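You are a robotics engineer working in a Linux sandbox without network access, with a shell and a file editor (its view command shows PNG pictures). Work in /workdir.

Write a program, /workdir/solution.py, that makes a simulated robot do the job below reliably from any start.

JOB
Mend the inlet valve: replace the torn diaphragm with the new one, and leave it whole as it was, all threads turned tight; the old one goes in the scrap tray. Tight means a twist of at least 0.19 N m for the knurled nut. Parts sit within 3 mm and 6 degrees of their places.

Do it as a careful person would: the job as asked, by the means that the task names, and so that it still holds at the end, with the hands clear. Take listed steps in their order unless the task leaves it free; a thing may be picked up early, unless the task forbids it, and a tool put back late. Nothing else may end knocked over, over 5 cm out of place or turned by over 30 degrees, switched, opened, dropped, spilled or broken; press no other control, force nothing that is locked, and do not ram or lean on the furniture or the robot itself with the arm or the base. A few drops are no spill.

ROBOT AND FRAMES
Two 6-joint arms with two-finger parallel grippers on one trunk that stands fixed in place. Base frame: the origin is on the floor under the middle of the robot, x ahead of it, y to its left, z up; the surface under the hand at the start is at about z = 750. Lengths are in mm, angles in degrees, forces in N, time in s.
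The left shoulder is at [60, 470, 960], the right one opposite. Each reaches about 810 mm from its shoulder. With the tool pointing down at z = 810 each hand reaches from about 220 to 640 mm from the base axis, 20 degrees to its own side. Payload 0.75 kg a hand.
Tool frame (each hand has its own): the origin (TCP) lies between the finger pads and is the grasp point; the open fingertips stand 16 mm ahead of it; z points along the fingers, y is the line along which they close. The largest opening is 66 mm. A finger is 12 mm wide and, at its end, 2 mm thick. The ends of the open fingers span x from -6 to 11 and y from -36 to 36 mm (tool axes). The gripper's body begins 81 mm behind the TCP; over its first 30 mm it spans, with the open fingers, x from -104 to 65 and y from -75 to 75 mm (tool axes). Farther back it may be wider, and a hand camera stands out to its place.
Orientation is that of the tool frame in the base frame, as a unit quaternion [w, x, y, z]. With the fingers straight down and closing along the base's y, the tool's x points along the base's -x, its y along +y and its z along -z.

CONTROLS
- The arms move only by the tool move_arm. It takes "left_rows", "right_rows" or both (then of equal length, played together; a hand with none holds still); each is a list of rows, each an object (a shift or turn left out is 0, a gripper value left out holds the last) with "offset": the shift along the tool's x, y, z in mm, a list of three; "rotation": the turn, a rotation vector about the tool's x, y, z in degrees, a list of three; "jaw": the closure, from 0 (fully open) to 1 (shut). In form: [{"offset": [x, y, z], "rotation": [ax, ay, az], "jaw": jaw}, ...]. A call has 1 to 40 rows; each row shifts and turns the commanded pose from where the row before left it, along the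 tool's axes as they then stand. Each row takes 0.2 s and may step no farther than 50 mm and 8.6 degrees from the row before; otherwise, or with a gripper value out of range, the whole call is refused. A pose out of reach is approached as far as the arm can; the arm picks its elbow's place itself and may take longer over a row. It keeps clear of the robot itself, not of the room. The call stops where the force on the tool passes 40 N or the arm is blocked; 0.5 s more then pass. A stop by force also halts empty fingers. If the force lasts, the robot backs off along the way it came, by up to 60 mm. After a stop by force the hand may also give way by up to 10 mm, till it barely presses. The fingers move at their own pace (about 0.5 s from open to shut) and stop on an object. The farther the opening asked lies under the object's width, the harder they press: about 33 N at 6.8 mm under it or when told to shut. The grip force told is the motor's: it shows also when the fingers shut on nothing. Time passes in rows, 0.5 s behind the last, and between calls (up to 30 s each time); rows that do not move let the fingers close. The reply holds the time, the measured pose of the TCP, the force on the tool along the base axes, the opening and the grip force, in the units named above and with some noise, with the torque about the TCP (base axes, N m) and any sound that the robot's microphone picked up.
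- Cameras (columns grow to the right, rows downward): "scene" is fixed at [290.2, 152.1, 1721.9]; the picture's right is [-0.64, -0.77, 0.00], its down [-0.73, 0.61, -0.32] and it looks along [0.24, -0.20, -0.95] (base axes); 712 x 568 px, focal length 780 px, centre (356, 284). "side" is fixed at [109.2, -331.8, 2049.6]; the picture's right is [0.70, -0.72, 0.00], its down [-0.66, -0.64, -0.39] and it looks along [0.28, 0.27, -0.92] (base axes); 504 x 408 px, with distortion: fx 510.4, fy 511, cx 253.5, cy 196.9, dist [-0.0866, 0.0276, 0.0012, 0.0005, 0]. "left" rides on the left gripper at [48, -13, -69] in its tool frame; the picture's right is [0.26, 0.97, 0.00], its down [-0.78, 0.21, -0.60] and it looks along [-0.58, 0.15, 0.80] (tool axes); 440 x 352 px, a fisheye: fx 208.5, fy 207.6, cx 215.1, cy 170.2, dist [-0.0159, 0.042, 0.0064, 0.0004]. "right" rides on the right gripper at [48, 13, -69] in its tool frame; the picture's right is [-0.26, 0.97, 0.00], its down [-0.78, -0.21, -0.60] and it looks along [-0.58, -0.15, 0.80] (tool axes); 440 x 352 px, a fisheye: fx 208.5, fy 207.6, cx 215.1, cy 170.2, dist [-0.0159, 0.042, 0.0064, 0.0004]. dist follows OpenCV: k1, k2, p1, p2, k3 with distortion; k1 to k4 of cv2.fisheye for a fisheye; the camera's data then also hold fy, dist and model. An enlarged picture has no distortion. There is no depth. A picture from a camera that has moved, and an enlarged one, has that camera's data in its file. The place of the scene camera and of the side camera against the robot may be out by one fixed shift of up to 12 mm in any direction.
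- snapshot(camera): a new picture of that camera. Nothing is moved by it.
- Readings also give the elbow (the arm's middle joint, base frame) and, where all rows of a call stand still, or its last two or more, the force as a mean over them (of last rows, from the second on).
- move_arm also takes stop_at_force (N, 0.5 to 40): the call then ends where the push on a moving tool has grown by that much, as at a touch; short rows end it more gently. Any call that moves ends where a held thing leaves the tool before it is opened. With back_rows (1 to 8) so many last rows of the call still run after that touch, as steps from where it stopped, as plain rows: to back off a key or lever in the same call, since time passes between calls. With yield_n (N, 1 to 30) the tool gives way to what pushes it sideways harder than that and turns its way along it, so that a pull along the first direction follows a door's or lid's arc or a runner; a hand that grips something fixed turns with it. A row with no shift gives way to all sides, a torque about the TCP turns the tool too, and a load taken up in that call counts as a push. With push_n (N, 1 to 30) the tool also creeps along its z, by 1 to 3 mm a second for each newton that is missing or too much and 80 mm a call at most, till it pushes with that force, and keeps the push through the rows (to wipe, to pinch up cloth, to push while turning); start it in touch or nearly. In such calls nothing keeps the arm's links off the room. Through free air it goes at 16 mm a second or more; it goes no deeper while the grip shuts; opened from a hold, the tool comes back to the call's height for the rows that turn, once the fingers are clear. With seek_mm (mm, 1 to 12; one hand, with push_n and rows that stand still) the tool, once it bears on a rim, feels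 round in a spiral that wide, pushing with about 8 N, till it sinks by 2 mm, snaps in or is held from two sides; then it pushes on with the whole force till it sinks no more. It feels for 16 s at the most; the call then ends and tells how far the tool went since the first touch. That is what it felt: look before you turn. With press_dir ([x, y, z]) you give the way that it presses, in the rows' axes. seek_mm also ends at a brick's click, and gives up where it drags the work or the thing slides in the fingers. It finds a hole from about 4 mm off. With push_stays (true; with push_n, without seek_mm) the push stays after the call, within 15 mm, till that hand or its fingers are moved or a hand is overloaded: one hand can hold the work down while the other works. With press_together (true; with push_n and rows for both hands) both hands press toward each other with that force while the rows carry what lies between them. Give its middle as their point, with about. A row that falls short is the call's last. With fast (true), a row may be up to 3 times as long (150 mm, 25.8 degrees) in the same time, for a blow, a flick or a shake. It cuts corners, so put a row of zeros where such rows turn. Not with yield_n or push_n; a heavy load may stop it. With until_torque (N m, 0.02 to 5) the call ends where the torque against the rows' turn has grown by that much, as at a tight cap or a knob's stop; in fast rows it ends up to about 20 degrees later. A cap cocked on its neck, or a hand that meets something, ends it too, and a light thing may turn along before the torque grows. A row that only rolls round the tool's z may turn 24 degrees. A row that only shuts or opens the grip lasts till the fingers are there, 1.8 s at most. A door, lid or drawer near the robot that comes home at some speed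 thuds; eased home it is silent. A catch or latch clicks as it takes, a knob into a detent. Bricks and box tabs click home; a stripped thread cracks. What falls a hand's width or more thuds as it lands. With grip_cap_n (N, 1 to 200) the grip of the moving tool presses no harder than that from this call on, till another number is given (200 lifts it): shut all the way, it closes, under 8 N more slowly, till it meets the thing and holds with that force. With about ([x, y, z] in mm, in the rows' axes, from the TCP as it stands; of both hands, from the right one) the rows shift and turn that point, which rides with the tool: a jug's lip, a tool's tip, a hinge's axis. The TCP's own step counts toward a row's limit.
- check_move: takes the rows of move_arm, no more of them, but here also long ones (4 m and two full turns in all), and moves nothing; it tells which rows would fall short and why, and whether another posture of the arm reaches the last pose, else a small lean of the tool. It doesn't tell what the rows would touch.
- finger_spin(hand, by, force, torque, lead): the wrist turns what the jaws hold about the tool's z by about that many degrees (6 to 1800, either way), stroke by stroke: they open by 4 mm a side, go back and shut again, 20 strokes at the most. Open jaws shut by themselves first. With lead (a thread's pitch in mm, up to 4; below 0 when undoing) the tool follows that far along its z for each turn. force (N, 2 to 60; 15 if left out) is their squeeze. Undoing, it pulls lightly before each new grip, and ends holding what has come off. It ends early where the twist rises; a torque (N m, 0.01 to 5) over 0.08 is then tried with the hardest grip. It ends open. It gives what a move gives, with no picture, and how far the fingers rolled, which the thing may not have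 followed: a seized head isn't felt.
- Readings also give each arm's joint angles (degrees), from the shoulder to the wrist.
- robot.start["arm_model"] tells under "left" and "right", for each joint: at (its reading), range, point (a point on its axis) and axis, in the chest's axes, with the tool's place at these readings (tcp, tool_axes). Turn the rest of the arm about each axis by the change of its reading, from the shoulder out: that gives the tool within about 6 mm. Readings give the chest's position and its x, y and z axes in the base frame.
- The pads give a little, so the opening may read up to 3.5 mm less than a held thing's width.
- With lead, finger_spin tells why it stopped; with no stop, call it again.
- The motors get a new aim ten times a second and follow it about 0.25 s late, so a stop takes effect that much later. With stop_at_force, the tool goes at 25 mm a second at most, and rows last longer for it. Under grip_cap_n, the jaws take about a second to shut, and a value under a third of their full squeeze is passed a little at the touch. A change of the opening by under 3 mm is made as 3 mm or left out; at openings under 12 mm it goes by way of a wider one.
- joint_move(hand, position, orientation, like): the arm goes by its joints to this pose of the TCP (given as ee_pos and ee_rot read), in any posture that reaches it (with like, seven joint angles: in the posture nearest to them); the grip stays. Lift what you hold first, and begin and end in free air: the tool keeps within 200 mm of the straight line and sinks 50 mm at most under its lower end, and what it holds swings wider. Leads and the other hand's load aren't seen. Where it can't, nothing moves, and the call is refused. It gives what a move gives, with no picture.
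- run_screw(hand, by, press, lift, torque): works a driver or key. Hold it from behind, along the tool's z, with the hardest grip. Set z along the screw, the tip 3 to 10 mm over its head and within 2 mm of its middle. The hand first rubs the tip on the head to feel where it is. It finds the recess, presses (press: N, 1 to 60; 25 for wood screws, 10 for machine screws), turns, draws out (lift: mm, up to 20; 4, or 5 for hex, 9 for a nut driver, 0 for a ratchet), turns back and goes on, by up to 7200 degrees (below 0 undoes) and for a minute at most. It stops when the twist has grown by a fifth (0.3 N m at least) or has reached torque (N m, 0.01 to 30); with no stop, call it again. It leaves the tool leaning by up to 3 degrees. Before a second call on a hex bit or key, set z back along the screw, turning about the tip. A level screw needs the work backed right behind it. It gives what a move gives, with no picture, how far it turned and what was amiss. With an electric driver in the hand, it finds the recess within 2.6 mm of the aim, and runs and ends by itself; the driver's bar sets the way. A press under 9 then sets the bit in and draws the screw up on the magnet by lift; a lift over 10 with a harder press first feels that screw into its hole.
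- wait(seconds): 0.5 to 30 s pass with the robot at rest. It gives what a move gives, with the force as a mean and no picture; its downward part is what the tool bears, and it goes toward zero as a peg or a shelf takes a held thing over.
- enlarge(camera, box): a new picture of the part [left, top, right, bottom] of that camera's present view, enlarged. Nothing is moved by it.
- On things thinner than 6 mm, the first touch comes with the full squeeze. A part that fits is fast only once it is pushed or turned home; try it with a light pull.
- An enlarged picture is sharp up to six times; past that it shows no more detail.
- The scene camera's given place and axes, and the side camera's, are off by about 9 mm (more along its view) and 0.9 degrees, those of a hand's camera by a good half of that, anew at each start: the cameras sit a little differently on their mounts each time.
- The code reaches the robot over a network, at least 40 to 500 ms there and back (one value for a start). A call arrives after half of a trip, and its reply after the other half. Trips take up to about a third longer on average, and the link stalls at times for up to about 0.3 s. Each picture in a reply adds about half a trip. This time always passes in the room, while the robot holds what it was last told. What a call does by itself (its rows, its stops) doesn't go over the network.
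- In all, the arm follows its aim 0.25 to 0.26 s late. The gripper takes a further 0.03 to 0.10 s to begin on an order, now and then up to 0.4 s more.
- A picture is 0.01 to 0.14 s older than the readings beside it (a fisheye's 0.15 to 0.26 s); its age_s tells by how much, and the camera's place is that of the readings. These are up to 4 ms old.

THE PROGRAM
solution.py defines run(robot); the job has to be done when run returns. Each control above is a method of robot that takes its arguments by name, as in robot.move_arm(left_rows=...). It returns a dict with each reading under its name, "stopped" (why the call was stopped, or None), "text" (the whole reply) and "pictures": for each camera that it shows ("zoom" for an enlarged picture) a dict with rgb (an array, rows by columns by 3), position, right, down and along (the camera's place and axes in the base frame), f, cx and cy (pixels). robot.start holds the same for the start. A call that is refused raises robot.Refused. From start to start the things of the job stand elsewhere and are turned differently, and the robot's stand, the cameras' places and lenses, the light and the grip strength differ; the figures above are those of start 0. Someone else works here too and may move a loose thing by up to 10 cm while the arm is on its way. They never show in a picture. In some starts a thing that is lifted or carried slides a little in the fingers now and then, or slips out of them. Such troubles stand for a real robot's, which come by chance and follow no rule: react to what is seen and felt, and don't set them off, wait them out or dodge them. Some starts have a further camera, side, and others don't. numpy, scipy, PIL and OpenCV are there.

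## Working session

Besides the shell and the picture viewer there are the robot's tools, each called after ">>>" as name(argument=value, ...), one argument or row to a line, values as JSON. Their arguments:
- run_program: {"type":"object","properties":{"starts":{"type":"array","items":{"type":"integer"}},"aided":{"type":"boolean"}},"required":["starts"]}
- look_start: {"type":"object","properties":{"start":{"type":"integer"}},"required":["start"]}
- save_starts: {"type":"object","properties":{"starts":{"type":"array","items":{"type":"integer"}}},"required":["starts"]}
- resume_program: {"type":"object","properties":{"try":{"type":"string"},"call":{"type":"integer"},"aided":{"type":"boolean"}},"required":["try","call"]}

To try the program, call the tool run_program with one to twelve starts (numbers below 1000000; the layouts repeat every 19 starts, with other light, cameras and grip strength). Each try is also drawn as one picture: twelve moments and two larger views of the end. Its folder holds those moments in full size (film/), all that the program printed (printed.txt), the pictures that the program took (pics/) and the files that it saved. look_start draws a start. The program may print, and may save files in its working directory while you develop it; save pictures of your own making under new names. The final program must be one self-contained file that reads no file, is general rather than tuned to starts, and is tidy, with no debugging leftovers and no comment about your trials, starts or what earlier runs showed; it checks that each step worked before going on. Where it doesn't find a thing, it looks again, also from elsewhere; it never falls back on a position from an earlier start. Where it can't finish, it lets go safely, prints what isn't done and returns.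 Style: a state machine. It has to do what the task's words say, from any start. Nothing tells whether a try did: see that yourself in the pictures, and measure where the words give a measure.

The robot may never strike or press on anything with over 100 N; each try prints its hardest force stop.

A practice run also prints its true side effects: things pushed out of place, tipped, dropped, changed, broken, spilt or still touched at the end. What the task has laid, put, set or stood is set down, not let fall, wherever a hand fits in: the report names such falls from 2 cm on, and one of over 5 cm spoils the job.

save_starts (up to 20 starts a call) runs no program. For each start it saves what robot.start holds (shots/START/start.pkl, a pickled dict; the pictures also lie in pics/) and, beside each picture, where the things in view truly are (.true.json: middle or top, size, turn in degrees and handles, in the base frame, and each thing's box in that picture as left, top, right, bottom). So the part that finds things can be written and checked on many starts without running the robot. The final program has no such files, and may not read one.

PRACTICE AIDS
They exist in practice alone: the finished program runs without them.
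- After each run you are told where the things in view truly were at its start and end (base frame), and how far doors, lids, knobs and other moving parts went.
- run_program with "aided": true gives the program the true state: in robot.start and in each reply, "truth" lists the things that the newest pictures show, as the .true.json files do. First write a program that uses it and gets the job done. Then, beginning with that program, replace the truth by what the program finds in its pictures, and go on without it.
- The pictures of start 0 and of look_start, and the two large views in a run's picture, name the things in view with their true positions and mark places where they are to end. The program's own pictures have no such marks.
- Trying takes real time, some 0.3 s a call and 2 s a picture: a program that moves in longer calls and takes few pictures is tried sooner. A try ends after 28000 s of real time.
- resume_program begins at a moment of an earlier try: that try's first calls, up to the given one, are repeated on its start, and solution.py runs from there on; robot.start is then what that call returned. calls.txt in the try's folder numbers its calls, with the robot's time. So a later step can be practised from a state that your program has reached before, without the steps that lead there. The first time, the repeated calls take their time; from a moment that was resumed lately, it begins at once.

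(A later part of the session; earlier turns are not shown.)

>>> run_program(
  starts=[182,183,184,185,186,187,188,189,190,191,192,193],
)

```text
start 182: the program ran to its end; ended at 1313 s after 972 calls; force stops 0; side effects: none; picture: runs/077_start182/film.png
truly, at the start (base frame, mm): inlet valve body middle [476.0, 47.0, 816.0], turned -102.0 degrees; new diaphragm middle [421.0, -160.0, 770.0], turned -118.0 degrees; valve bonnet middle [476.0, 47.0, 832.0], turned -102.0 degrees; spacer ring middle [476.0, 47.0, 819.0], turned -102.0 degrees; solenoid coil middle [465.0, 49.0, 839.0], turned -102.0 degrees; yoke plate middle [476.0, 47.0, 857.0], turned -102.0 degrees; coil plug middle [442.0, 54.0, 842.0], turned -102.0 degrees; knurled nut middle [484.0, 84.0, 869.0], turned -102.0 degrees; knurled nut middle [469.0, 10.0, 869.0], turned -102.0 degrees; inlet scrap top [428.0, 200.0, 763.0], turned -87.0 degrees; scrap tray middle [428.0, 200.0, 770.0], turned -87.0 degrees; inlet valve parts board middle [500.0, -11.0, 754.0], turned -87.0 degrees
truly, at the end (base frame, mm): inlet valve body middle [474.0, 49.0, 816.0], turned -101.0 degrees; new diaphragm middle [474.0, 48.0, 800.0], turned -144.0 degrees; valve bonnet middle [474.0, 48.0, 832.0], turned -101.0 degrees; spacer ring middle [474.0, 48.0, 819.0], turned -100.0 degrees; solenoid coil middle [462.0, 50.0, 839.0], turned -101.0 degrees; yoke plate middle [474.0, 48.0, 857.0], turned -101.0 degrees; coil plug middle [439.0, 54.0, 842.0], turned -101.0 degrees; knurled nut middle [481.0, 86.0, 869.0], turned 178.0 degrees; knurled nut middle [467.0, 11.0, 869.0], turned 142.0 degrees; torn diaphragm middle [429.0, 203.0, 774.0], turned 2.0 degrees; inlet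 scrap top [428.0, 204.0, 763.0], turned -88.0 degrees; scrap tray middle [428.0, 204.0, 770.0], turned -88.0 degrees; teal napkin middle [620.0, -455.0, 769.0], its own corners [[691.0, -463.0, 752.0], [665.0, -537.0, 751.0], [624.0, -486.0, 799.0], [642.0, -372.0, 751.0]], 26% lying open; green shorts middle [702.0, 529.0, 781.0], its own corners (two of the hem, then the upper outer ends) [[742.0, 575.0, 751.0], [636.0, 556.0, 751.0], [624.0, 544.0, 784.0], [699.0, 634.0, 752.0]], the middle of its top edge [622.0, 494.0, 807.0], 22% lying open
The valve is mended, its nuts took 0.35 and 0.28 N m, and the torn diaphragm lies in the scrap tray.

start 183: the program ran to its end; ended at 1445 s after 967 calls; force stops 0; side effects: none; picture: runs/077_start183/film.png
truly, at the start (base frame, mm): inlet valve body middle [479.0, -56.0, 816.0], turned -72.0 degrees; new diaphragm middle [500.0, -266.0, 770.0], turned 40.0 degrees; valve bonnet middle [479.0, -56.0, 832.0], turned -72.0 degrees; spacer ring middle [479.0, -56.0, 819.0], turned -72.0 degrees; solenoid coil middle [468.0, -60.0, 839.0], turned -72.0 degrees; yoke plate middle [479.0, -56.0, 857.0], turned -72.0 degrees; coil plug middle [445.0, -67.0, 842.0], turned -72.0 degrees; knurled nut middle [467.0, -20.0, 869.0], turned -72.0 degrees; knurled nut middle [490.0, -93.0, 869.0], turned -72.0 degrees; inlet scrap top [401.0, 183.0, 763.0], turned -83.0 degrees; scrap tray middle [401.0, 183.0, 770.0], turned -83.0 degrees; inlet valve parts board middle [487.0, -23.0, 754.0], turned -83.0 degrees
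truly, at the end (base frame, mm): inlet valve body middle [476.0, -56.0, 816.0], turned -74.0 degrees; new diaphragm middle [477.0, -56.0, 800.0], turned 129.0 degrees; valve bonnet middle [476.0, -56.0, 832.0], turned -74.0 degrees; spacer ring middle [476.0, -56.0, 819.0], turned -73.0 degrees; solenoid coil middle [465.0, -59.0, 839.0], turned -74.0 degrees; yoke plate middle [476.0, -56.0, 857.0], turned -74.0 degrees; coil plug middle [443.0, -66.0, 842.0], turned -74.0 degrees; knurled nut middle [466.0, -20.0, 869.0], turned -156.0 degrees; knurled nut middle [487.0, -93.0, 869.0], turned 139.0 degrees; torn diaphragm middle [400.0, 183.0, 774.0], turned -82.0 degrees; inlet scrap top [401.0, 183.0, 763.0], turned -83.0 degrees; scrap tray middle [401.0, 183.0, 770.0], turned -83.0 degrees; teal napkin middle [620.0, -505.0, 769.0], its own corners [[691.0, -513.0, 752.0], [665.0, -587.0, 751.0], [624.0, -536.0, 799.0], [642.0, -422.0, 751.0]], 26% lying open; green shorts middle [702.0, 479.0, 781.0], its own corners (two of the hem, then the upper outer ends) [[742.0, 525.0, 751.0], [636.0, 506.0, 751.0], [624.0, 494.0, 784.0], [699.0, 584.0, 752.0]], the middle of its top edge [622.0, 444.0, 807.0], 22% lying open
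run_nuts_down: the knurled nut is not where it was
The valve is mended, its nuts took 0.42 and 0.31 N m, and the torn diaphragm lies in the scrap tray.

start 184: the program ran to its end; ended at 1318 s after 967 calls; force stops 0; side effects: none; picture: runs/077_start184/film.png
truly, at the start (base frame, mm): inlet valve body middle [492.0, -106.0, 816.0], turned -116.0 degrees; new diaphragm middle [487.0, -376.0, 770.0], turned 169.0 degrees; valve bonnet middle [492.0, -106.0, 832.0], turned -116.0 degrees; solenoid coil middle [481.0, -100.0, 839.0], turned -116.0 degrees; yoke plate middle [492.0, -106.0, 857.0], turned -116.0 degrees; coil plug middle [460.0, -90.0, 842.0], turned -116.0 degrees; knurled nut middle [508.0, -72.0, 869.0], turned -116.0 degrees; knurled nut middle [475.0, -140.0, 869.0], turned -116.0 degrees; inlet scrap top [448.0, 85.0, 763.0], turned -90.0 degrees; scrap tray middle [448.0, 85.0, 770.0], turned -90.0 degrees; inlet valve parts board middle [507.0, -130.0, 754.0], turned -90.0 degrees
truly, at the end (base frame, mm): inlet valve body middle [489.0, -108.0, 816.0], turned -116.0 degrees; valve bonnet middle [489.0, -109.0, 832.0], turned -116.0 degrees; spacer ring middle [489.0, -108.0, 819.0], turned -116.0 degrees; solenoid coil middle [479.0, -104.0, 839.0], turned -116.0 degrees; yoke plate middle [489.0, -109.0, 857.0], turned -116.0 degrees; coil plug middle [457.0, -93.0, 842.0], turned -116.0 degrees; knurled nut middle [505.0, -74.0, 869.0], turned 132.0 degrees; knurled nut middle [472.0, -142.0, 869.0], turned 143.0 degrees; torn diaphragm middle [447.0, 85.0, 774.0], turned -121.0 degrees; inlet scrap top [447.0, 84.0, 763.0], turned -90.0 degrees; teal napkin middle [620.0, -605.0, 769.0], its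 own corners [[691.0, -613.0, 752.0], [665.0, -687.0, 751.0], [624.0, -636.0, 799.0], [642.0, -522.0, 751.0]], 26% lying open; inlet valve parts board middle [506.0, -131.0, 754.0], turned -90.0 degrees; scrap tray middle [447.0, 84.0, 770.0], turned -90.0 degrees; green shorts middle [702.0, 379.0, 781.0], its own corners (two of the hem, then the upper outer ends) [[742.0, 425.0, 751.0], [636.0, 406.0, 751.0], [624.0, 394.0, 784.0], [699.0, 484.0, 752.0]], the middle of its top edge [622.0, 344.0, 807.0], 22% lying open
strip: something has slipped out of the right hand
run_nuts_down: the knurled nut is not where it was
The valve is mended, its nuts took 0.40 and 0.35 N m, and the torn diaphragm lies in the scrap tray.

start 185: the program ran to its end; ended at 1295 s after 955 calls; force stops 0; side effects: none; picture: runs/077_start185/film.png
truly, at the start (base frame, mm): inlet valve body middle [501.0, -84.0, 816.0], turned -128.0 degrees; new diaphragm middle [466.0, -266.0, 770.0], turned -45.0 degrees; valve bonnet middle [501.0, -84.0, 832.0], turned -128.0 degrees; solenoid coil middle [492.0, -77.0, 839.0], turned -128.0 degrees; yoke plate middle [501.0, -84.0, 857.0], turned -128.0 degrees; coil plug middle [474.0, -62.0, 842.0], turned -128.0 degrees; knurled nut middle [525.0, -54.0, 869.0], turned -128.0 degrees; knurled nut middle [478.0, -114.0, 869.0], turned -128.0 degrees; inlet scrap top [452.0, 174.0, 763.0], turned -90.0 degrees; scrap tray middle [452.0, 174.0, 770.0], turned -90.0 degrees; inlet valve parts board middle [511.0, -41.0, 754.0], turned -90.0 degrees; teal napkin middle [620.0, -505.0, 769.0], its own corners [[691.0, -513.0, 752.0], [665.0, -587.0, 751.0], [624.0, -536.0, 799.0], [642.0, -422.0, 751.0]], 26%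 lying open
truly, at the end (base frame, mm): inlet valve body middle [499.0, -85.0, 816.0], turned -129.0 degrees; new diaphragm middle [499.0, -85.0, 800.0], turned -9.0 degrees; valve bonnet middle [499.0, -85.0, 832.0], turned -129.0 degrees; spacer ring middle [498.0, -85.0, 819.0], turned -129.0 degrees; solenoid coil middle [489.0, -78.0, 839.0], turned -129.0 degrees; yoke plate middle [499.0, -85.0, 857.0], turned -129.0 degrees; coil plug middle [471.0, -63.0, 842.0], turned -129.0 degrees; knurled nut middle [523.0, -56.0, 869.0], turned 137.0 degrees; knurled nut middle [475.0, -115.0, 869.0], turned 79.0 degrees; torn diaphragm middle [450.0, 173.0, 774.0], turned -90.0 degrees; inlet scrap top [451.0, 172.0, 763.0], turned -90.0 degrees; scrap tray middle [451.0, 172.0, 770.0], turned -90.0 degrees; teal napkin middle [620.0, -505.0, 769.0], its own corners [[691.0, -513.0, 752.0], [665.0, -587.0, 751.0], [624.0, -536.0, 799.0], [642.0, -422.0, 751.0]], 26% lying open; green shorts middle [702.0, 479.0, 781.0], its own corners (two of the hem, then the upper outer ends) [[742.0, 525.0, 751.0], [636.0, 506.0, 751.0], [624.0, 494.0, 784.0], [699.0, 584.0, 752.0]], the middle of its top edge [622.0, 444.0, 807.0], 22% lying open
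The valve is mended, its nuts took 0.32 and 0.45 N m, and the torn diaphragm lies in the scrap tray.

start 186: the program ran to its end; ended at 1258 s after 920 calls; force stops 0; side effects: none; picture: runs/077_start186/film.png
truly, at the start (base frame, mm): inlet valve body middle [437.0, -82.0, 816.0], turned -88.0 degrees; new diaphragm middle [426.0, -198.0, 770.0], turned -97.0 degrees; valve bonnet middle [437.0, -82.0, 832.0], turned -88.0 degrees; spacer ring middle [437.0, -82.0, 819.0], turned -88.0 degrees; solenoid coil middle [426.0, -82.0, 839.0], turned -88.0 degrees; yoke plate middle [437.0, -82.0, 857.0], turned -88.0 degrees; coil plug middle [402.0, -83.0, 842.0], turned -88.0 degrees; knurled nut middle [436.0, -44.0, 869.0], turned -88.0 degrees; knurled nut middle [438.0, -120.0, 869.0], turned -88.0 degrees; inlet scrap top [412.0, 194.0, 763.0], turned -92.0 degrees; scrap tray middle [412.0, 194.0, 770.0], turned -92.0 degrees; inlet valve parts board middle [466.0, -23.0, 754.0], turned -92.0 degrees; teal napkin middle [620.0, -505.0, 769.0], its own corners [[691.0, -513.0, 752.0], [665.0, -587.0, 751.0], [624.0, -536.0, 799.0], [642.0, -422.0, 751.0]], 26% lying open
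truly, at the end (base frame, mm): inlet valve body middle [433.0, -82.0, 816.0], turned -87.0 degrees; new diaphragm middle [433.0, -82.0, 800.0], turned -20.0 degrees; valve bonnet middle [433.0, -83.0, 832.0], turned -87.0 degrees; spacer ring middle [433.0, -83.0, 819.0], turned -87.0 degrees; solenoid coil middle [421.0, -84.0, 839.0], turned -87.0 degrees; yoke plate middle [433.0, -83.0, 857.0], turned -87.0 degrees; coil plug middle [398.0, -86.0, 842.0], turned -87.0 degrees; knurled nut middle [431.0, -44.0, 869.0], turned 117.0 degrees; knurled nut middle [435.0, -120.0, 869.0], turned 151.0 degrees; torn diaphragm middle [411.0, 194.0, 774.0], turned -63.0 degrees; inlet scrap top [412.0, 193.0, 763.0], turned -92.0 degrees; scrap tray middle [412.0, 193.0, 770.0], turned -92.0 degrees; teal napkin middle [620.0, -505.0, 769.0], its own corners [[691.0, -513.0, 752.0], [665.0, -587.0, 751.0], [624.0, -536.0, 799.0], [642.0, -422.0, 751.0]], 26% lying open; green shorts middle [702.0, 479.0, 781.0], its own corners (two of the hem, then the upper outer ends) [[742.0, 525.0, 751.0], [636.0, 506.0, 751.0], [624.0, 494.0, 784.0], [699.0, 584.0, 752.0]], the middle of its top edge [622.0, 444.0, 807.0], 22% lying open
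The valve is mended, its nuts took 0.33 and 0.42 N m, and the torn diaphragm lies in the scrap tray.

start 187: the program ran to its end; ended at 1405 s after 924 calls; force stops 0; side effects: none; picture: runs/077_start187/film.png
truly, at the start (base frame, mm): inlet valve body middle [445.0, -32.0, 816.0], turned -76.0 degrees; new diaphragm middle [411.0, 134.0, 770.0], turned 66.0 degrees; valve bonnet middle [445.0, -32.0, 832.0], turned -76.0 degrees; spacer ring middle [445.0, -32.0, 819.0], turned -76.0 degrees; solenoid coil middle [433.0, -35.0, 839.0], turned -76.0 degrees; yoke plate middle [445.0, -32.0, 857.0], turned -76.0 degrees; coil plug middle [411.0, -40.0, 842.0], turned -76.0 degrees; knurled nut middle [435.0, 5.0, 869.0], turned -76.0 degrees; knurled nut middle [454.0, -69.0, 869.0], turned -76.0 degrees; inlet scrap top [408.0, 238.0, 763.0], turned -89.0 degrees; scrap tray middle [408.0, 238.0, 770.0], turned -89.0 degrees; inlet valve parts board middle [471.0, 24.0, 754.0], turned -89.0 degrees; teal napkin middle [620.0, -455.0, 769.0], its own corners [[691.0, -463.0, 752.0], [665.0, -537.0, 751.0], [624.0, -486.0, 799.0], [642.0, -372.0, 751.0]], 26% lying open; inlet valve leaflet middle [750.0, 69.0, 883.0], turned -103.0 degrees
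truly, at the end (base frame, mm): inlet valve body middle [443.0, -34.0, 816.0], turned -76.0 degrees; new diaphragm middle [443.0, -34.0, 800.0], turned 94.0 degrees; valve bonnet middle [443.0, -33.0, 832.0], turned -76.0 degrees; spacer ring middle [442.0, -33.0, 819.0], turned -76.0 degrees; solenoid coil middle [432.0, -36.0, 839.0], turned -75.0 degrees; yoke plate middle [443.0, -33.0, 857.0], turned -76.0 degrees; coil plug middle [409.0, -42.0, 842.0], turned -75.0 degrees; knurled nut middle [434.0, 3.0, 869.0], turned 180.0 degrees; knurled nut middle [452.0, -71.0, 869.0], turned -179.0 degrees; torn diaphragm middle [407.0, 240.0, 774.0], turned -59.0 degrees; inlet scrap top [408.0, 237.0, 763.0], turned -89.0 degrees; scrap tray middle [408.0, 237.0, 770.0], turned -89.0 degrees; teal napkin middle [620.0, -455.0, 769.0], its own corners [[691.0, -463.0, 752.0], [665.0, -537.0, 751.0], [624.0, -486.0, 799.0], [642.0, -372.0, 751.0]], 26% lying open; green shorts middle [702.0, 529.0, 781.0], its own corners (two of the hem, then the upper outer ends) [[742.0, 575.0, 751.0], [636.0, 556.0, 751.0], [624.0, 544.0, 784.0], [699.0, 634.0, 752.0]], the middle of its top edge [622.0, 494.0, 807.0], 22% lying open
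The valve is mended, its nuts took 0.35 and 0.40 N m, and the torn diaphragm lies in the scrap tray.

start 188: the program ran to its end; ended at 1318 s after 1001 calls; force stops 0; side effects: none; picture: runs/077_start188/film.png
truly, at the start (base frame, mm): inlet valve body middle [536.0, -127.0, 816.0], turned -114.0 degrees; new diaphragm middle [512.0, -299.0, 770.0], turned 35.0 degrees; valve bonnet middle [536.0, -127.0, 832.0], turned -114.0 degrees; spacer ring middle [536.0, -127.0, 819.0], turned -114.0 degrees; solenoid coil middle [526.0, -122.0, 839.0], turned -114.0 degrees; yoke plate middle [536.0, -127.0, 857.0], turned -114.0 degrees; coil plug middle [504.0, -113.0, 842.0], turned -114.0 degrees; knurled nut middle [552.0, -92.0, 869.0], turned -114.0 degrees; knurled nut middle [521.0, -162.0, 869.0], turned -114.0 degrees; inlet scrap top [453.0, 51.0, 763.0], turned -12.0 degrees; scrap tray middle [453.0, 51.0, 770.0], turned -12.0 degrees; inlet valve parts board middle [510.0, -80.0, 754.0], turned -90.0 degrees
truly, at the end (base frame, mm): inlet valve body middle [532.0, -128.0, 816.0], turned -114.0 degrees; new diaphragm middle [532.0, -129.0, 800.0], turned 86.0 degrees; valve bonnet middle [532.0, -129.0, 832.0], turned -114.0 degrees; spacer ring middle [533.0, -129.0, 819.0], turned -115.0 degrees; solenoid coil middle [522.0, -124.0, 839.0], turned -115.0 degrees; yoke plate middle [532.0, -129.0, 857.0], turned -114.0 degrees; coil plug middle [500.0, -114.0, 842.0], turned -115.0 degrees; knurled nut middle [547.0, -94.0, 869.0], turned 139.0 degrees; knurled nut middle [516.0, -163.0, 869.0], turned 133.0 degrees; torn diaphragm middle [455.0, 50.0, 774.0], turned -102.0 degrees; inlet scrap top [453.0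, 51.0, 763.0], turned -12.0 degrees; teal napkin middle [619.0, -556.0, 769.0], its own corners [[691.0, -564.0, 752.0], [665.0, -637.0, 751.0], [624.0, -586.0, 799.0], [642.0, -472.0, 751.0]], 26% lying open; green shorts middle [702.0, 428.0, 781.0], its own corners (two of the hem, then the upper outer ends) [[743.0, 475.0, 751.0], [636.0, 455.0, 751.0], [624.0, 444.0, 784.0], [699.0, 534.0, 752.0]], the middle of its top edge [622.0, 394.0, 807.0], 22% lying open
build_up: something has slipped out of the right hand
The valve is mended, its nuts took 0.34 and 0.33 N m, and the torn diaphragm lies in the scrap tray.

start 189: the program ran to its end; ended at 1466 s after 965 calls; force stops 0; side effects: none; picture: runs/077_start189/film.png
truly, at the start (base frame, mm): inlet valve body middle [462.0, -31.0, 816.0], turned -72.0 degrees; new diaphragm middle [461.0, -263.0, 770.0], turned -175.0 degrees; valve bonnet middle [462.0, -31.0, 832.0], turned -72.0 degrees; spacer ring middle [462.0, -31.0, 819.0], turned -72.0 degrees; solenoid coil middle [451.0, -34.0, 839.0], turned -72.0 degrees; yoke plate middle [462.0, -31.0, 857.0], turned -72.0 degrees; coil plug middle [428.0, -41.0, 842.0], turned -72.0 degrees; knurled nut middle [450.0, 6.0, 869.0], turned -72.0 degrees; knurled nut middle [473.0, -67.0, 869.0], turned -72.0 degrees; inlet scrap top [401.0, 191.0, 763.0], turned -90.0 degrees; inlet valve parts board middle [461.0, -24.0, 754.0], turned -90.0 degrees; scrap tray middle [401.0, 191.0, 770.0], turned -90.0 degrees
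truly, at the end (base frame, mm): inlet valve body middle [459.0, -32.0, 816.0], turned -73.0 degrees; new diaphragm middle [459.0, -32.0, 800.0], turned -83.0 degrees; valve bonnet middle [459.0, -31.0, 832.0], turned -73.0 degrees; spacer ring middle [459.0, -31.0, 819.0], turned -73.0 degrees; solenoid coil middle [449.0, -34.0, 839.0], turned -73.0 degrees; yoke plate middle [459.0, -32.0, 857.0], turned -73.0 degrees; coil plug middle [426.0, -41.0, 842.0], turned -73.0 degrees; knurled nut middle [448.0, 5.0, 869.0], turned -164.0 degrees; knurled nut middle [470.0, -68.0, 869.0], turned -179.0 degrees; torn diaphragm middle [401.0, 193.0, 774.0], turned -120.0 degrees; inlet scrap top [402.0, 191.0, 763.0], turned -90.0 degrees; scrap tray middle [402.0, 191.0, 770.0], turned -90.0 degrees; teal napkin middle [620.0, -505.0, 769.0], its own corners [[691.0, -513.0, 752.0], [665.0, -587.0, 751.0], [624.0, -536.0, 799.0], [642.0, -422.0, 751.0]], 26% lying open; green shorts middle [702.0, 479.0, 781.0], its own corners (two of the hem, then the upper outer ends) [[742.0, 525.0, 751.0], [636.0, 506.0, 751.0], [624.0, 494.0, 784.0], [699.0, 584.0, 752.0]], the middle of its top edge [622.0, 444.0, 807.0], 22% lying open
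The valve is mended, its nuts took 0.38 and 0.40 N m, and the torn diaphragm lies in the scrap tray.

start 190: the program ran to its end; ended at 1261 s after 946 calls; force stops 0; side effects: none; picture: runs/077_start190/film.png
truly, at the start (base frame, mm): inlet valve body middle [527.0, -127.0, 816.0], turned -110.0 degrees; new diaphragm middle [475.0, -358.0, 770.0], turned -3.0 degrees; valve bonnet middle [527.0, -127.0, 832.0], turned -110.0 degrees; solenoid coil middle [516.0, -123.0, 839.0], turned -110.0 degrees; yoke plate middle [527.0, -127.0, 857.0], turned -110.0 degrees; coil plug middle [494.0, -114.0, 842.0], turned -110.0 degrees; knurled nut middle [540.0, -91.0, 869.0], turned -110.0 degrees; knurled nut middle [514.0, -162.0, 869.0], turned -110.0 degrees; inlet scrap top [448.0, 134.0, 763.0], turned -89.0 degrees; scrap tray middle [448.0, 134.0, 770.0], turned -89.0 degrees; inlet valve parts board middle [510.0, -80.0, 754.0], turned -89.0 degrees
truly, at the end (base frame, mm): inlet valve body middle [526.0, -129.0, 816.0], turned -112.0 degrees; new diaphragm middle [525.0, -129.0, 800.0], turned 77.0 degrees; valve bonnet middle [526.0, -128.0, 832.0], turned -112.0 degrees; spacer ring middle [526.0, -128.0, 819.0], turned -112.0 degrees; solenoid coil middle [515.0, -125.0, 839.0], turned -112.0 degrees; yoke plate middle [526.0, -128.0, 857.0], turned -112.0 degrees; coil plug middle [493.0, -116.0, 842.0], turned -112.0 degrees; knurled nut middle [540.0, -94.0, 869.0], turned 134.0 degrees; knurled nut middle [511.0, -164.0, 869.0], turned 106.0 degrees; torn diaphragm middle [448.0, 134.0, 774.0], turned -90.0 degrees; inlet scrap top [448.0, 134.0, 763.0], turned -89.0 degrees; scrap tray middle [448.0, 134.0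, 770.0], turned -89.0 degrees; teal napkin middle [619.0, -556.0, 769.0], its own corners [[691.0, -564.0, 752.0], [665.0, -637.0, 751.0], [624.0, -586.0, 799.0], [642.0, -472.0, 751.0]], 26% lying open; green shorts middle [702.0, 428.0, 781.0], its own corners (two of the hem, then the upper outer ends) [[743.0, 475.0, 751.0], [636.0, 455.0, 751.0], [624.0, 444.0, 784.0], [699.0, 534.0, 752.0]], the middle of its top edge [622.0, 394.0, 807.0], 22% lying open
The valve is mended, its nuts took 0.25 and 0.41 N m, and the torn diaphragm lies in the scrap tray.

start 191: the program ran to its end; ended at 1513 s after 869 calls; force stops 0; side effects: none; picture: runs/077_start191/film.png
truly, at the start (base frame, mm): inlet valve body middle [471.0, -135.0, 816.0], turned -67.0 degrees; new diaphragm middle [463.0, -333.0, 770.0], turned -37.0 degrees; valve bonnet middle [471.0, -135.0, 832.0], turned -67.0 degrees; spacer ring middle [471.0, -135.0, 819.0], turned -67.0 degrees; solenoid coil middle [460.0, -139.0, 839.0], turned -67.0 degrees; yoke plate middle [471.0, -135.0, 857.0], turned -67.0 degrees; coil plug middle [439.0, -149.0, 842.0], turned -67.0 degrees; knurled nut middle [456.0, -100.0, 869.0], turned -67.0 degrees; knurled nut middle [486.0, -170.0, 869.0], turned -67.0 degrees; inlet scrap top [417.0, 141.0, 763.0], turned -86.0 degrees; scrap tray middle [417.0, 141.0, 770.0], turned -86.0 degrees; inlet valve parts board middle [491.0, -70.0, 754.0], turned -86.0 degrees
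truly, at the end (base frame, mm): inlet valve body middle [469.0, -137.0, 816.0], turned -66.0 degrees; new diaphragm middle [469.0, -137.0, 800.0], turned 56.0 degrees; valve bonnet middle [468.0, -137.0, 832.0], turned -66.0 degrees; spacer ring middle [468.0, -137.0, 819.0], turned -66.0 degrees; solenoid coil middle [458.0, -142.0, 839.0], turned -66.0 degrees; yoke plate middle [469.0, -137.0, 857.0], turned -66.0 degrees; coil plug middle [436.0, -152.0, 842.0], turned -66.0 degrees; knurled nut middle [453.0, -102.0, 869.0], turned -161.0 degrees; knurled nut middle [485.0, -171.0, 869.0], turned 171.0 degrees; inlet scrap top [418.0, 141.0, 763.0], turned -86.0 degrees; teal napkin middle [619.0, -506.0, 769.0], its own corners [[691.0, -514.0, 752.0], [665.0, -587.0, 751.0], [624.0, -536.0, 799.0], [642.0, -422.0, 751.0]], 26% lying open; scrap tray middle [418.0, 141.0, 770.0], turned -86.0 degrees; green shorts middle [702.0, 478.0, 781.0], its own corners (two of the hem, then the upper outer ends) [[743.0, 525.0, 751.0], [636.0, 505.0, 751.0], [624.0, 494.0, 784.0], [699.0, 584.0, 752.0]], the middle of its top edge [622.0, 444.0, 807.0], 22% lying open
The valve is mended, its nuts took 0.31 and 0.45 N m, and the torn diaphragm lies in the scrap tray.

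start 192: the program ran to its end; ended at 1467 s after 1034 calls; force stops 3, the hardest at 40 N; side effects: none; picture: runs/077_start192/film.png
truly, at the start (base frame, mm): inlet valve body middle [471.0, -48.0, 816.0], turned -44.0 degrees; new diaphragm middle [473.0, -227.0, 770.0], turned 163.0 degrees; valve bonnet middle [471.0, -48.0, 832.0], turned -44.0 degrees; spacer ring middle [471.0, -48.0, 819.0], turned -44.0 degrees; solenoid coil middle [463.0, -57.0, 839.0], turned -44.0 degrees; yoke plate middle [471.0, -48.0, 857.0], turned -44.0 degrees; coil plug middle [447.0, -73.0, 842.0], turned -44.0 degrees; knurled nut middle [444.0, -22.0, 869.0], turned -44.0 degrees; knurled nut middle [499.0, -75.0, 869.0], turned -44.0 degrees; inlet scrap top [410.0, 187.0, 763.0], turned -88.0 degrees; scrap tray middle [410.0, 187.0, 770.0], turned -88.0 degrees; inlet valve parts board middle [476.0, -27.0, 754.0], turned -88.0 degrees
truly, at the end (base frame, mm): inlet valve body middle [457.0, -60.0, 816.0], turned -40.0 degrees; new diaphragm middle [458.0, -61.0, 800.0], turned 110.0 degrees; valve bonnet middle [457.0, -61.0, 832.0], turned -40.0 degrees; spacer ring middle [457.0, -61.0, 819.0], turned -40.0 degrees; solenoid coil middle [450.0, -69.0, 839.0], turned -40.0 degrees; yoke plate middle [457.0, -61.0, 857.0], turned -40.0 degrees; coil plug middle [434.0, -87.0, 842.0], turned -40.0 degrees; knurled nut middle [428.0, -36.0, 869.0], turned -146.0 degrees; knurled nut middle [486.0, -85.0, 869.0], turned -152.0 degrees; torn diaphragm middle [410.0, 187.0, 774.0], turned 125.0 degrees; inlet scrap top [410.0, 186.0, 763.0], turned -88.0 degrees; scrap tray middle [410.0, 186.0, 770.0], turned -88.0 degrees; teal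 napkin middle [619.0, -506.0, 769.0], its own corners [[691.0, -514.0, 752.0], [665.0, -587.0, 751.0], [624.0, -536.0, 799.0], [642.0, -422.0, 751.0]], 26% lying open; green shorts middle [702.0, 478.0, 781.0], its own corners (two of the hem, then the upper outer ends) [[743.0, 525.0, 751.0], [636.0, 505.0, 751.0], [624.0, 494.0, 784.0], [699.0, 584.0, 752.0]], the middle of its top edge [622.0, 444.0, 807.0], 22% lying open
The valve is mended, its nuts took 0.36 and 0.28 N m, and the torn diaphragm lies in the scrap tray.

start 193: the program ran to its end; ended at 3647 s after 1984 calls; force stops 0; side effects: none; picture: runs/077_start193/film.png
truly, at the start (base frame, mm): inlet valve body middle [486.0, -199.0, 816.0], turned -98.0 degrees; new diaphragm middle [536.0, -370.0, 770.0], turned 50.0 degrees; valve bonnet middle [486.0, -199.0, 832.0], turned -98.0 degrees; solenoid coil middle [475.0, -197.0, 839.0], turned -98.0 degrees; yoke plate middle [486.0, -199.0, 857.0], turned -98.0 degrees; coil plug middle [451.0, -194.0, 842.0], turned -98.0 degrees; knurled nut middle [491.0, -161.0, 869.0], turned -98.0 degrees; knurled nut middle [481.0, -236.0, 869.0], turned -98.0 degrees; inlet scrap top [443.0, 84.0, 763.0], turned -87.0 degrees; scrap tray middle [443.0, 84.0, 770.0], turned -87.0 degrees; inlet valve parts board middle [514.0, -128.0, 754.0], turned -87.0 degrees
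truly, at the end (base frame, mm): inlet valve body middle [501.0, -228.0, 816.0], turned -97.0 degrees; new diaphragm middle [501.0, -228.0, 800.0], turned 122.0 degrees; valve bonnet middle [502.0, -228.0, 832.0], turned -97.0 degrees; solenoid coil middle [491.0, -228.0, 839.0], turned -95.0 degrees; yoke plate middle [344.0, -260.0, 765.0], turned -131.0 degrees; coil plug middle [467.0, -226.0, 842.0], turned -95.0 degrees; knurled nut middle [455.0, -384.0, 766.0], turned -29.0 degrees; knurled nut middle [364.0, -359.0, 757.0], turned 7.0 degrees; torn diaphragm middle [301.0, -31.0, 761.0], turned -120.0 degrees; inlet scrap top [443.0, 83.0, 763.0], turned -87.0 degrees; teal napkin middle [669.0, -556.0, 769.0], its own corners [[741.0, -564.0, 752.0], [715.0, -637.0, 751.0], [674.0, -586.0, 799.0], [692.0, -472.0, 751.0]], 26% lying open; inlet valve parts board middle [514.0, -129.0, 754.0], turned -87.0 degrees; scrap tray middle [443.0, 83.0, 770.0], turned -87.0 degrees
build_up: something has slipped out of the right hand
The yoke shows nowhere; it will be felt for where it came from.
build_up: the yoke is not where it was
build_up: no hand gets at the yoke
The yoke shows nowhere; it will be felt for where it came from.
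build_up: no hand gets at the yoke
build_up: no hand gets at the yoke
The yoke shows nowhere; it will be felt for where it came from.
build_up: no hand gets at the yoke
build_up: the yoke has not stayed where it was
build_up: no hand gets at the yoke
Not done: the yoke is not fitted; the nuts are not tightened; the torn diaphragm is not in the scrap tray; build_up was given up.
```

```bash
cd /workdir; for s in 184 191; do ls runs/077_start$s/pics/*.png | xargs -n1 basename | sed 's/_.*//' | sort -n | tr '\n' ' ' | tail -c 520; echo; ls runs/077_start$s/film | tr '\n' ' '; echo; done; grep -n -v "s move_arm$\|s joint_move$\|s enlarge$\|s snapshot$" runs/077_start193/calls.txt | head; grep -n snapshot runs/077_start193/calls.txt | cut -d: -f1 | tr '\n' ' ' | cut -c1-500; ls runs/077_start193/pics/*.png | xargs -n1 basename | sed 's/.png//' | sort -n | awk -F_ '$1>590' | tr '\n' ' ' | cut -c1-900
```

```text
 330 338 347 354 359 367 372 374 386 387 391 392 395 398 402 404 410 415 422 427 429 436 441 448 453 455 461 466 474 478 479 482 487 489 495 500 502 503 512 513 519 521 526 531 539 544 547 554 559 561 562 574 575 580 583 589 594 596 597 614 615 621 623 628 633 635 636 649 650 655 657 663 668 670 671 682 683 688 690 695 701 703 704 714 726 737 745 754 764 777 779 780 787 788 791 794 797 800 801 805 808 812 814 819 824 826 827 838 849 857 866 877 888 889 892 912 939 952 966 968 974 978 980 989 996 998 1000 1020 1024 
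00_0s.png 01_32s.png 02_91s.png 03_140s.png 04_208s.png 05_321s.png 06_445s.png 07_679s.png 08_794s.png 09_930s.png 10_1145s.png 11_1318s.png 
117 124 125 128 132 138 139 142 146 149 165 180 189 202 211 221 230 237 243 250 255 268 279 289 299 309 317 326 332 338 345 350 352 357 363 372 377 380 386 391 399 405 407 412 417 425 429 430 434 438 440 450 455 457 458 467 468 474 476 481 486 494 500 502 508 513 515 516 526 527 533 535 540 545 547 548 570 571 576 578 583 588 590 591 607 608 613 615 621 626 629 630 644 645 650 652 657 663 665 666 676 688 700 708 716 725 738 740 746 751 753 754 766 777 787 796 808 818 819 822 842 866 880 895 897 908 912 914 922 928 
00_0s.png 01_47s.png 02_95s.png 03_169s.png 04_246s.png 05_376s.png 06_515s.png 07_743s.png 08_871s.png 09_1071s.png 10_1252s.png 11_1513s.png 
5 12 44 75 78 81 86 89 92 97 110 579 583 586 589 592 596 605 608 611 614 618 622 628 638 642 646 650 654 658 662 665 668 673 676 679 684 688 695 706 710 714 719 723 727 734 738 766 770 773 776 779 783 787 793 796 799 805 815 825 829 833 837 841 845 849 852 855 860 863 866 871 875 882 892 896 900 905 909 913 917 921 925 961 965 975 979 982 985 988 992 1001 1004 1007 1010 1014 1018 1024 1035 1045 1055 1058 1061 1066 1069 1072 1077 1081 1090 1094 1098 1104 1115 1125 1129 1133 1139 1144 1149 1167 11
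609_zoom 610_zoom 615_zoom 617_zoom 624_zoom 631_right 632_zoom 635_right 638_right 642_right 645_right 646_zoom 649_right 650_zoom 653_zoom 658_left 661_left 664_left 668_left 669_zoom 672_left 673_zoom 676_left 677_zoom 682_right 683_zoom 686_zoom 689_zoom 692_right 693_zoom 697_right 698_zoom 701_right 702_zoom 705_right 706_zoom 709_right 710_zoom 713_right 714_zoom 717_right 720_right 723_right 729_left 732_left 735_left 740_right 741_zoom 744_right 745_zoom 748_zoom 751_right 752_zoom 755_zoom 759_zoom 763_right 764_zoom 767_right 768_zoom 771_right 772_zoom 776_right 777_zoom 780_right 781_zoom 784_right 785_zoom 792_left 793_zoom 796_left 797_zoom 801_zoom 806_zoom 809_zoom 812_zoom 816_zoom 817_zoom 825_right 826_zoom 829_right 832_right 835_right 838_right 839_zoom 842_right 843_zoom 846_right 847_zoom 852_left 855_left 859_left 865_right 866_zoom 869_zoom 872_zoom 875_right 87
```

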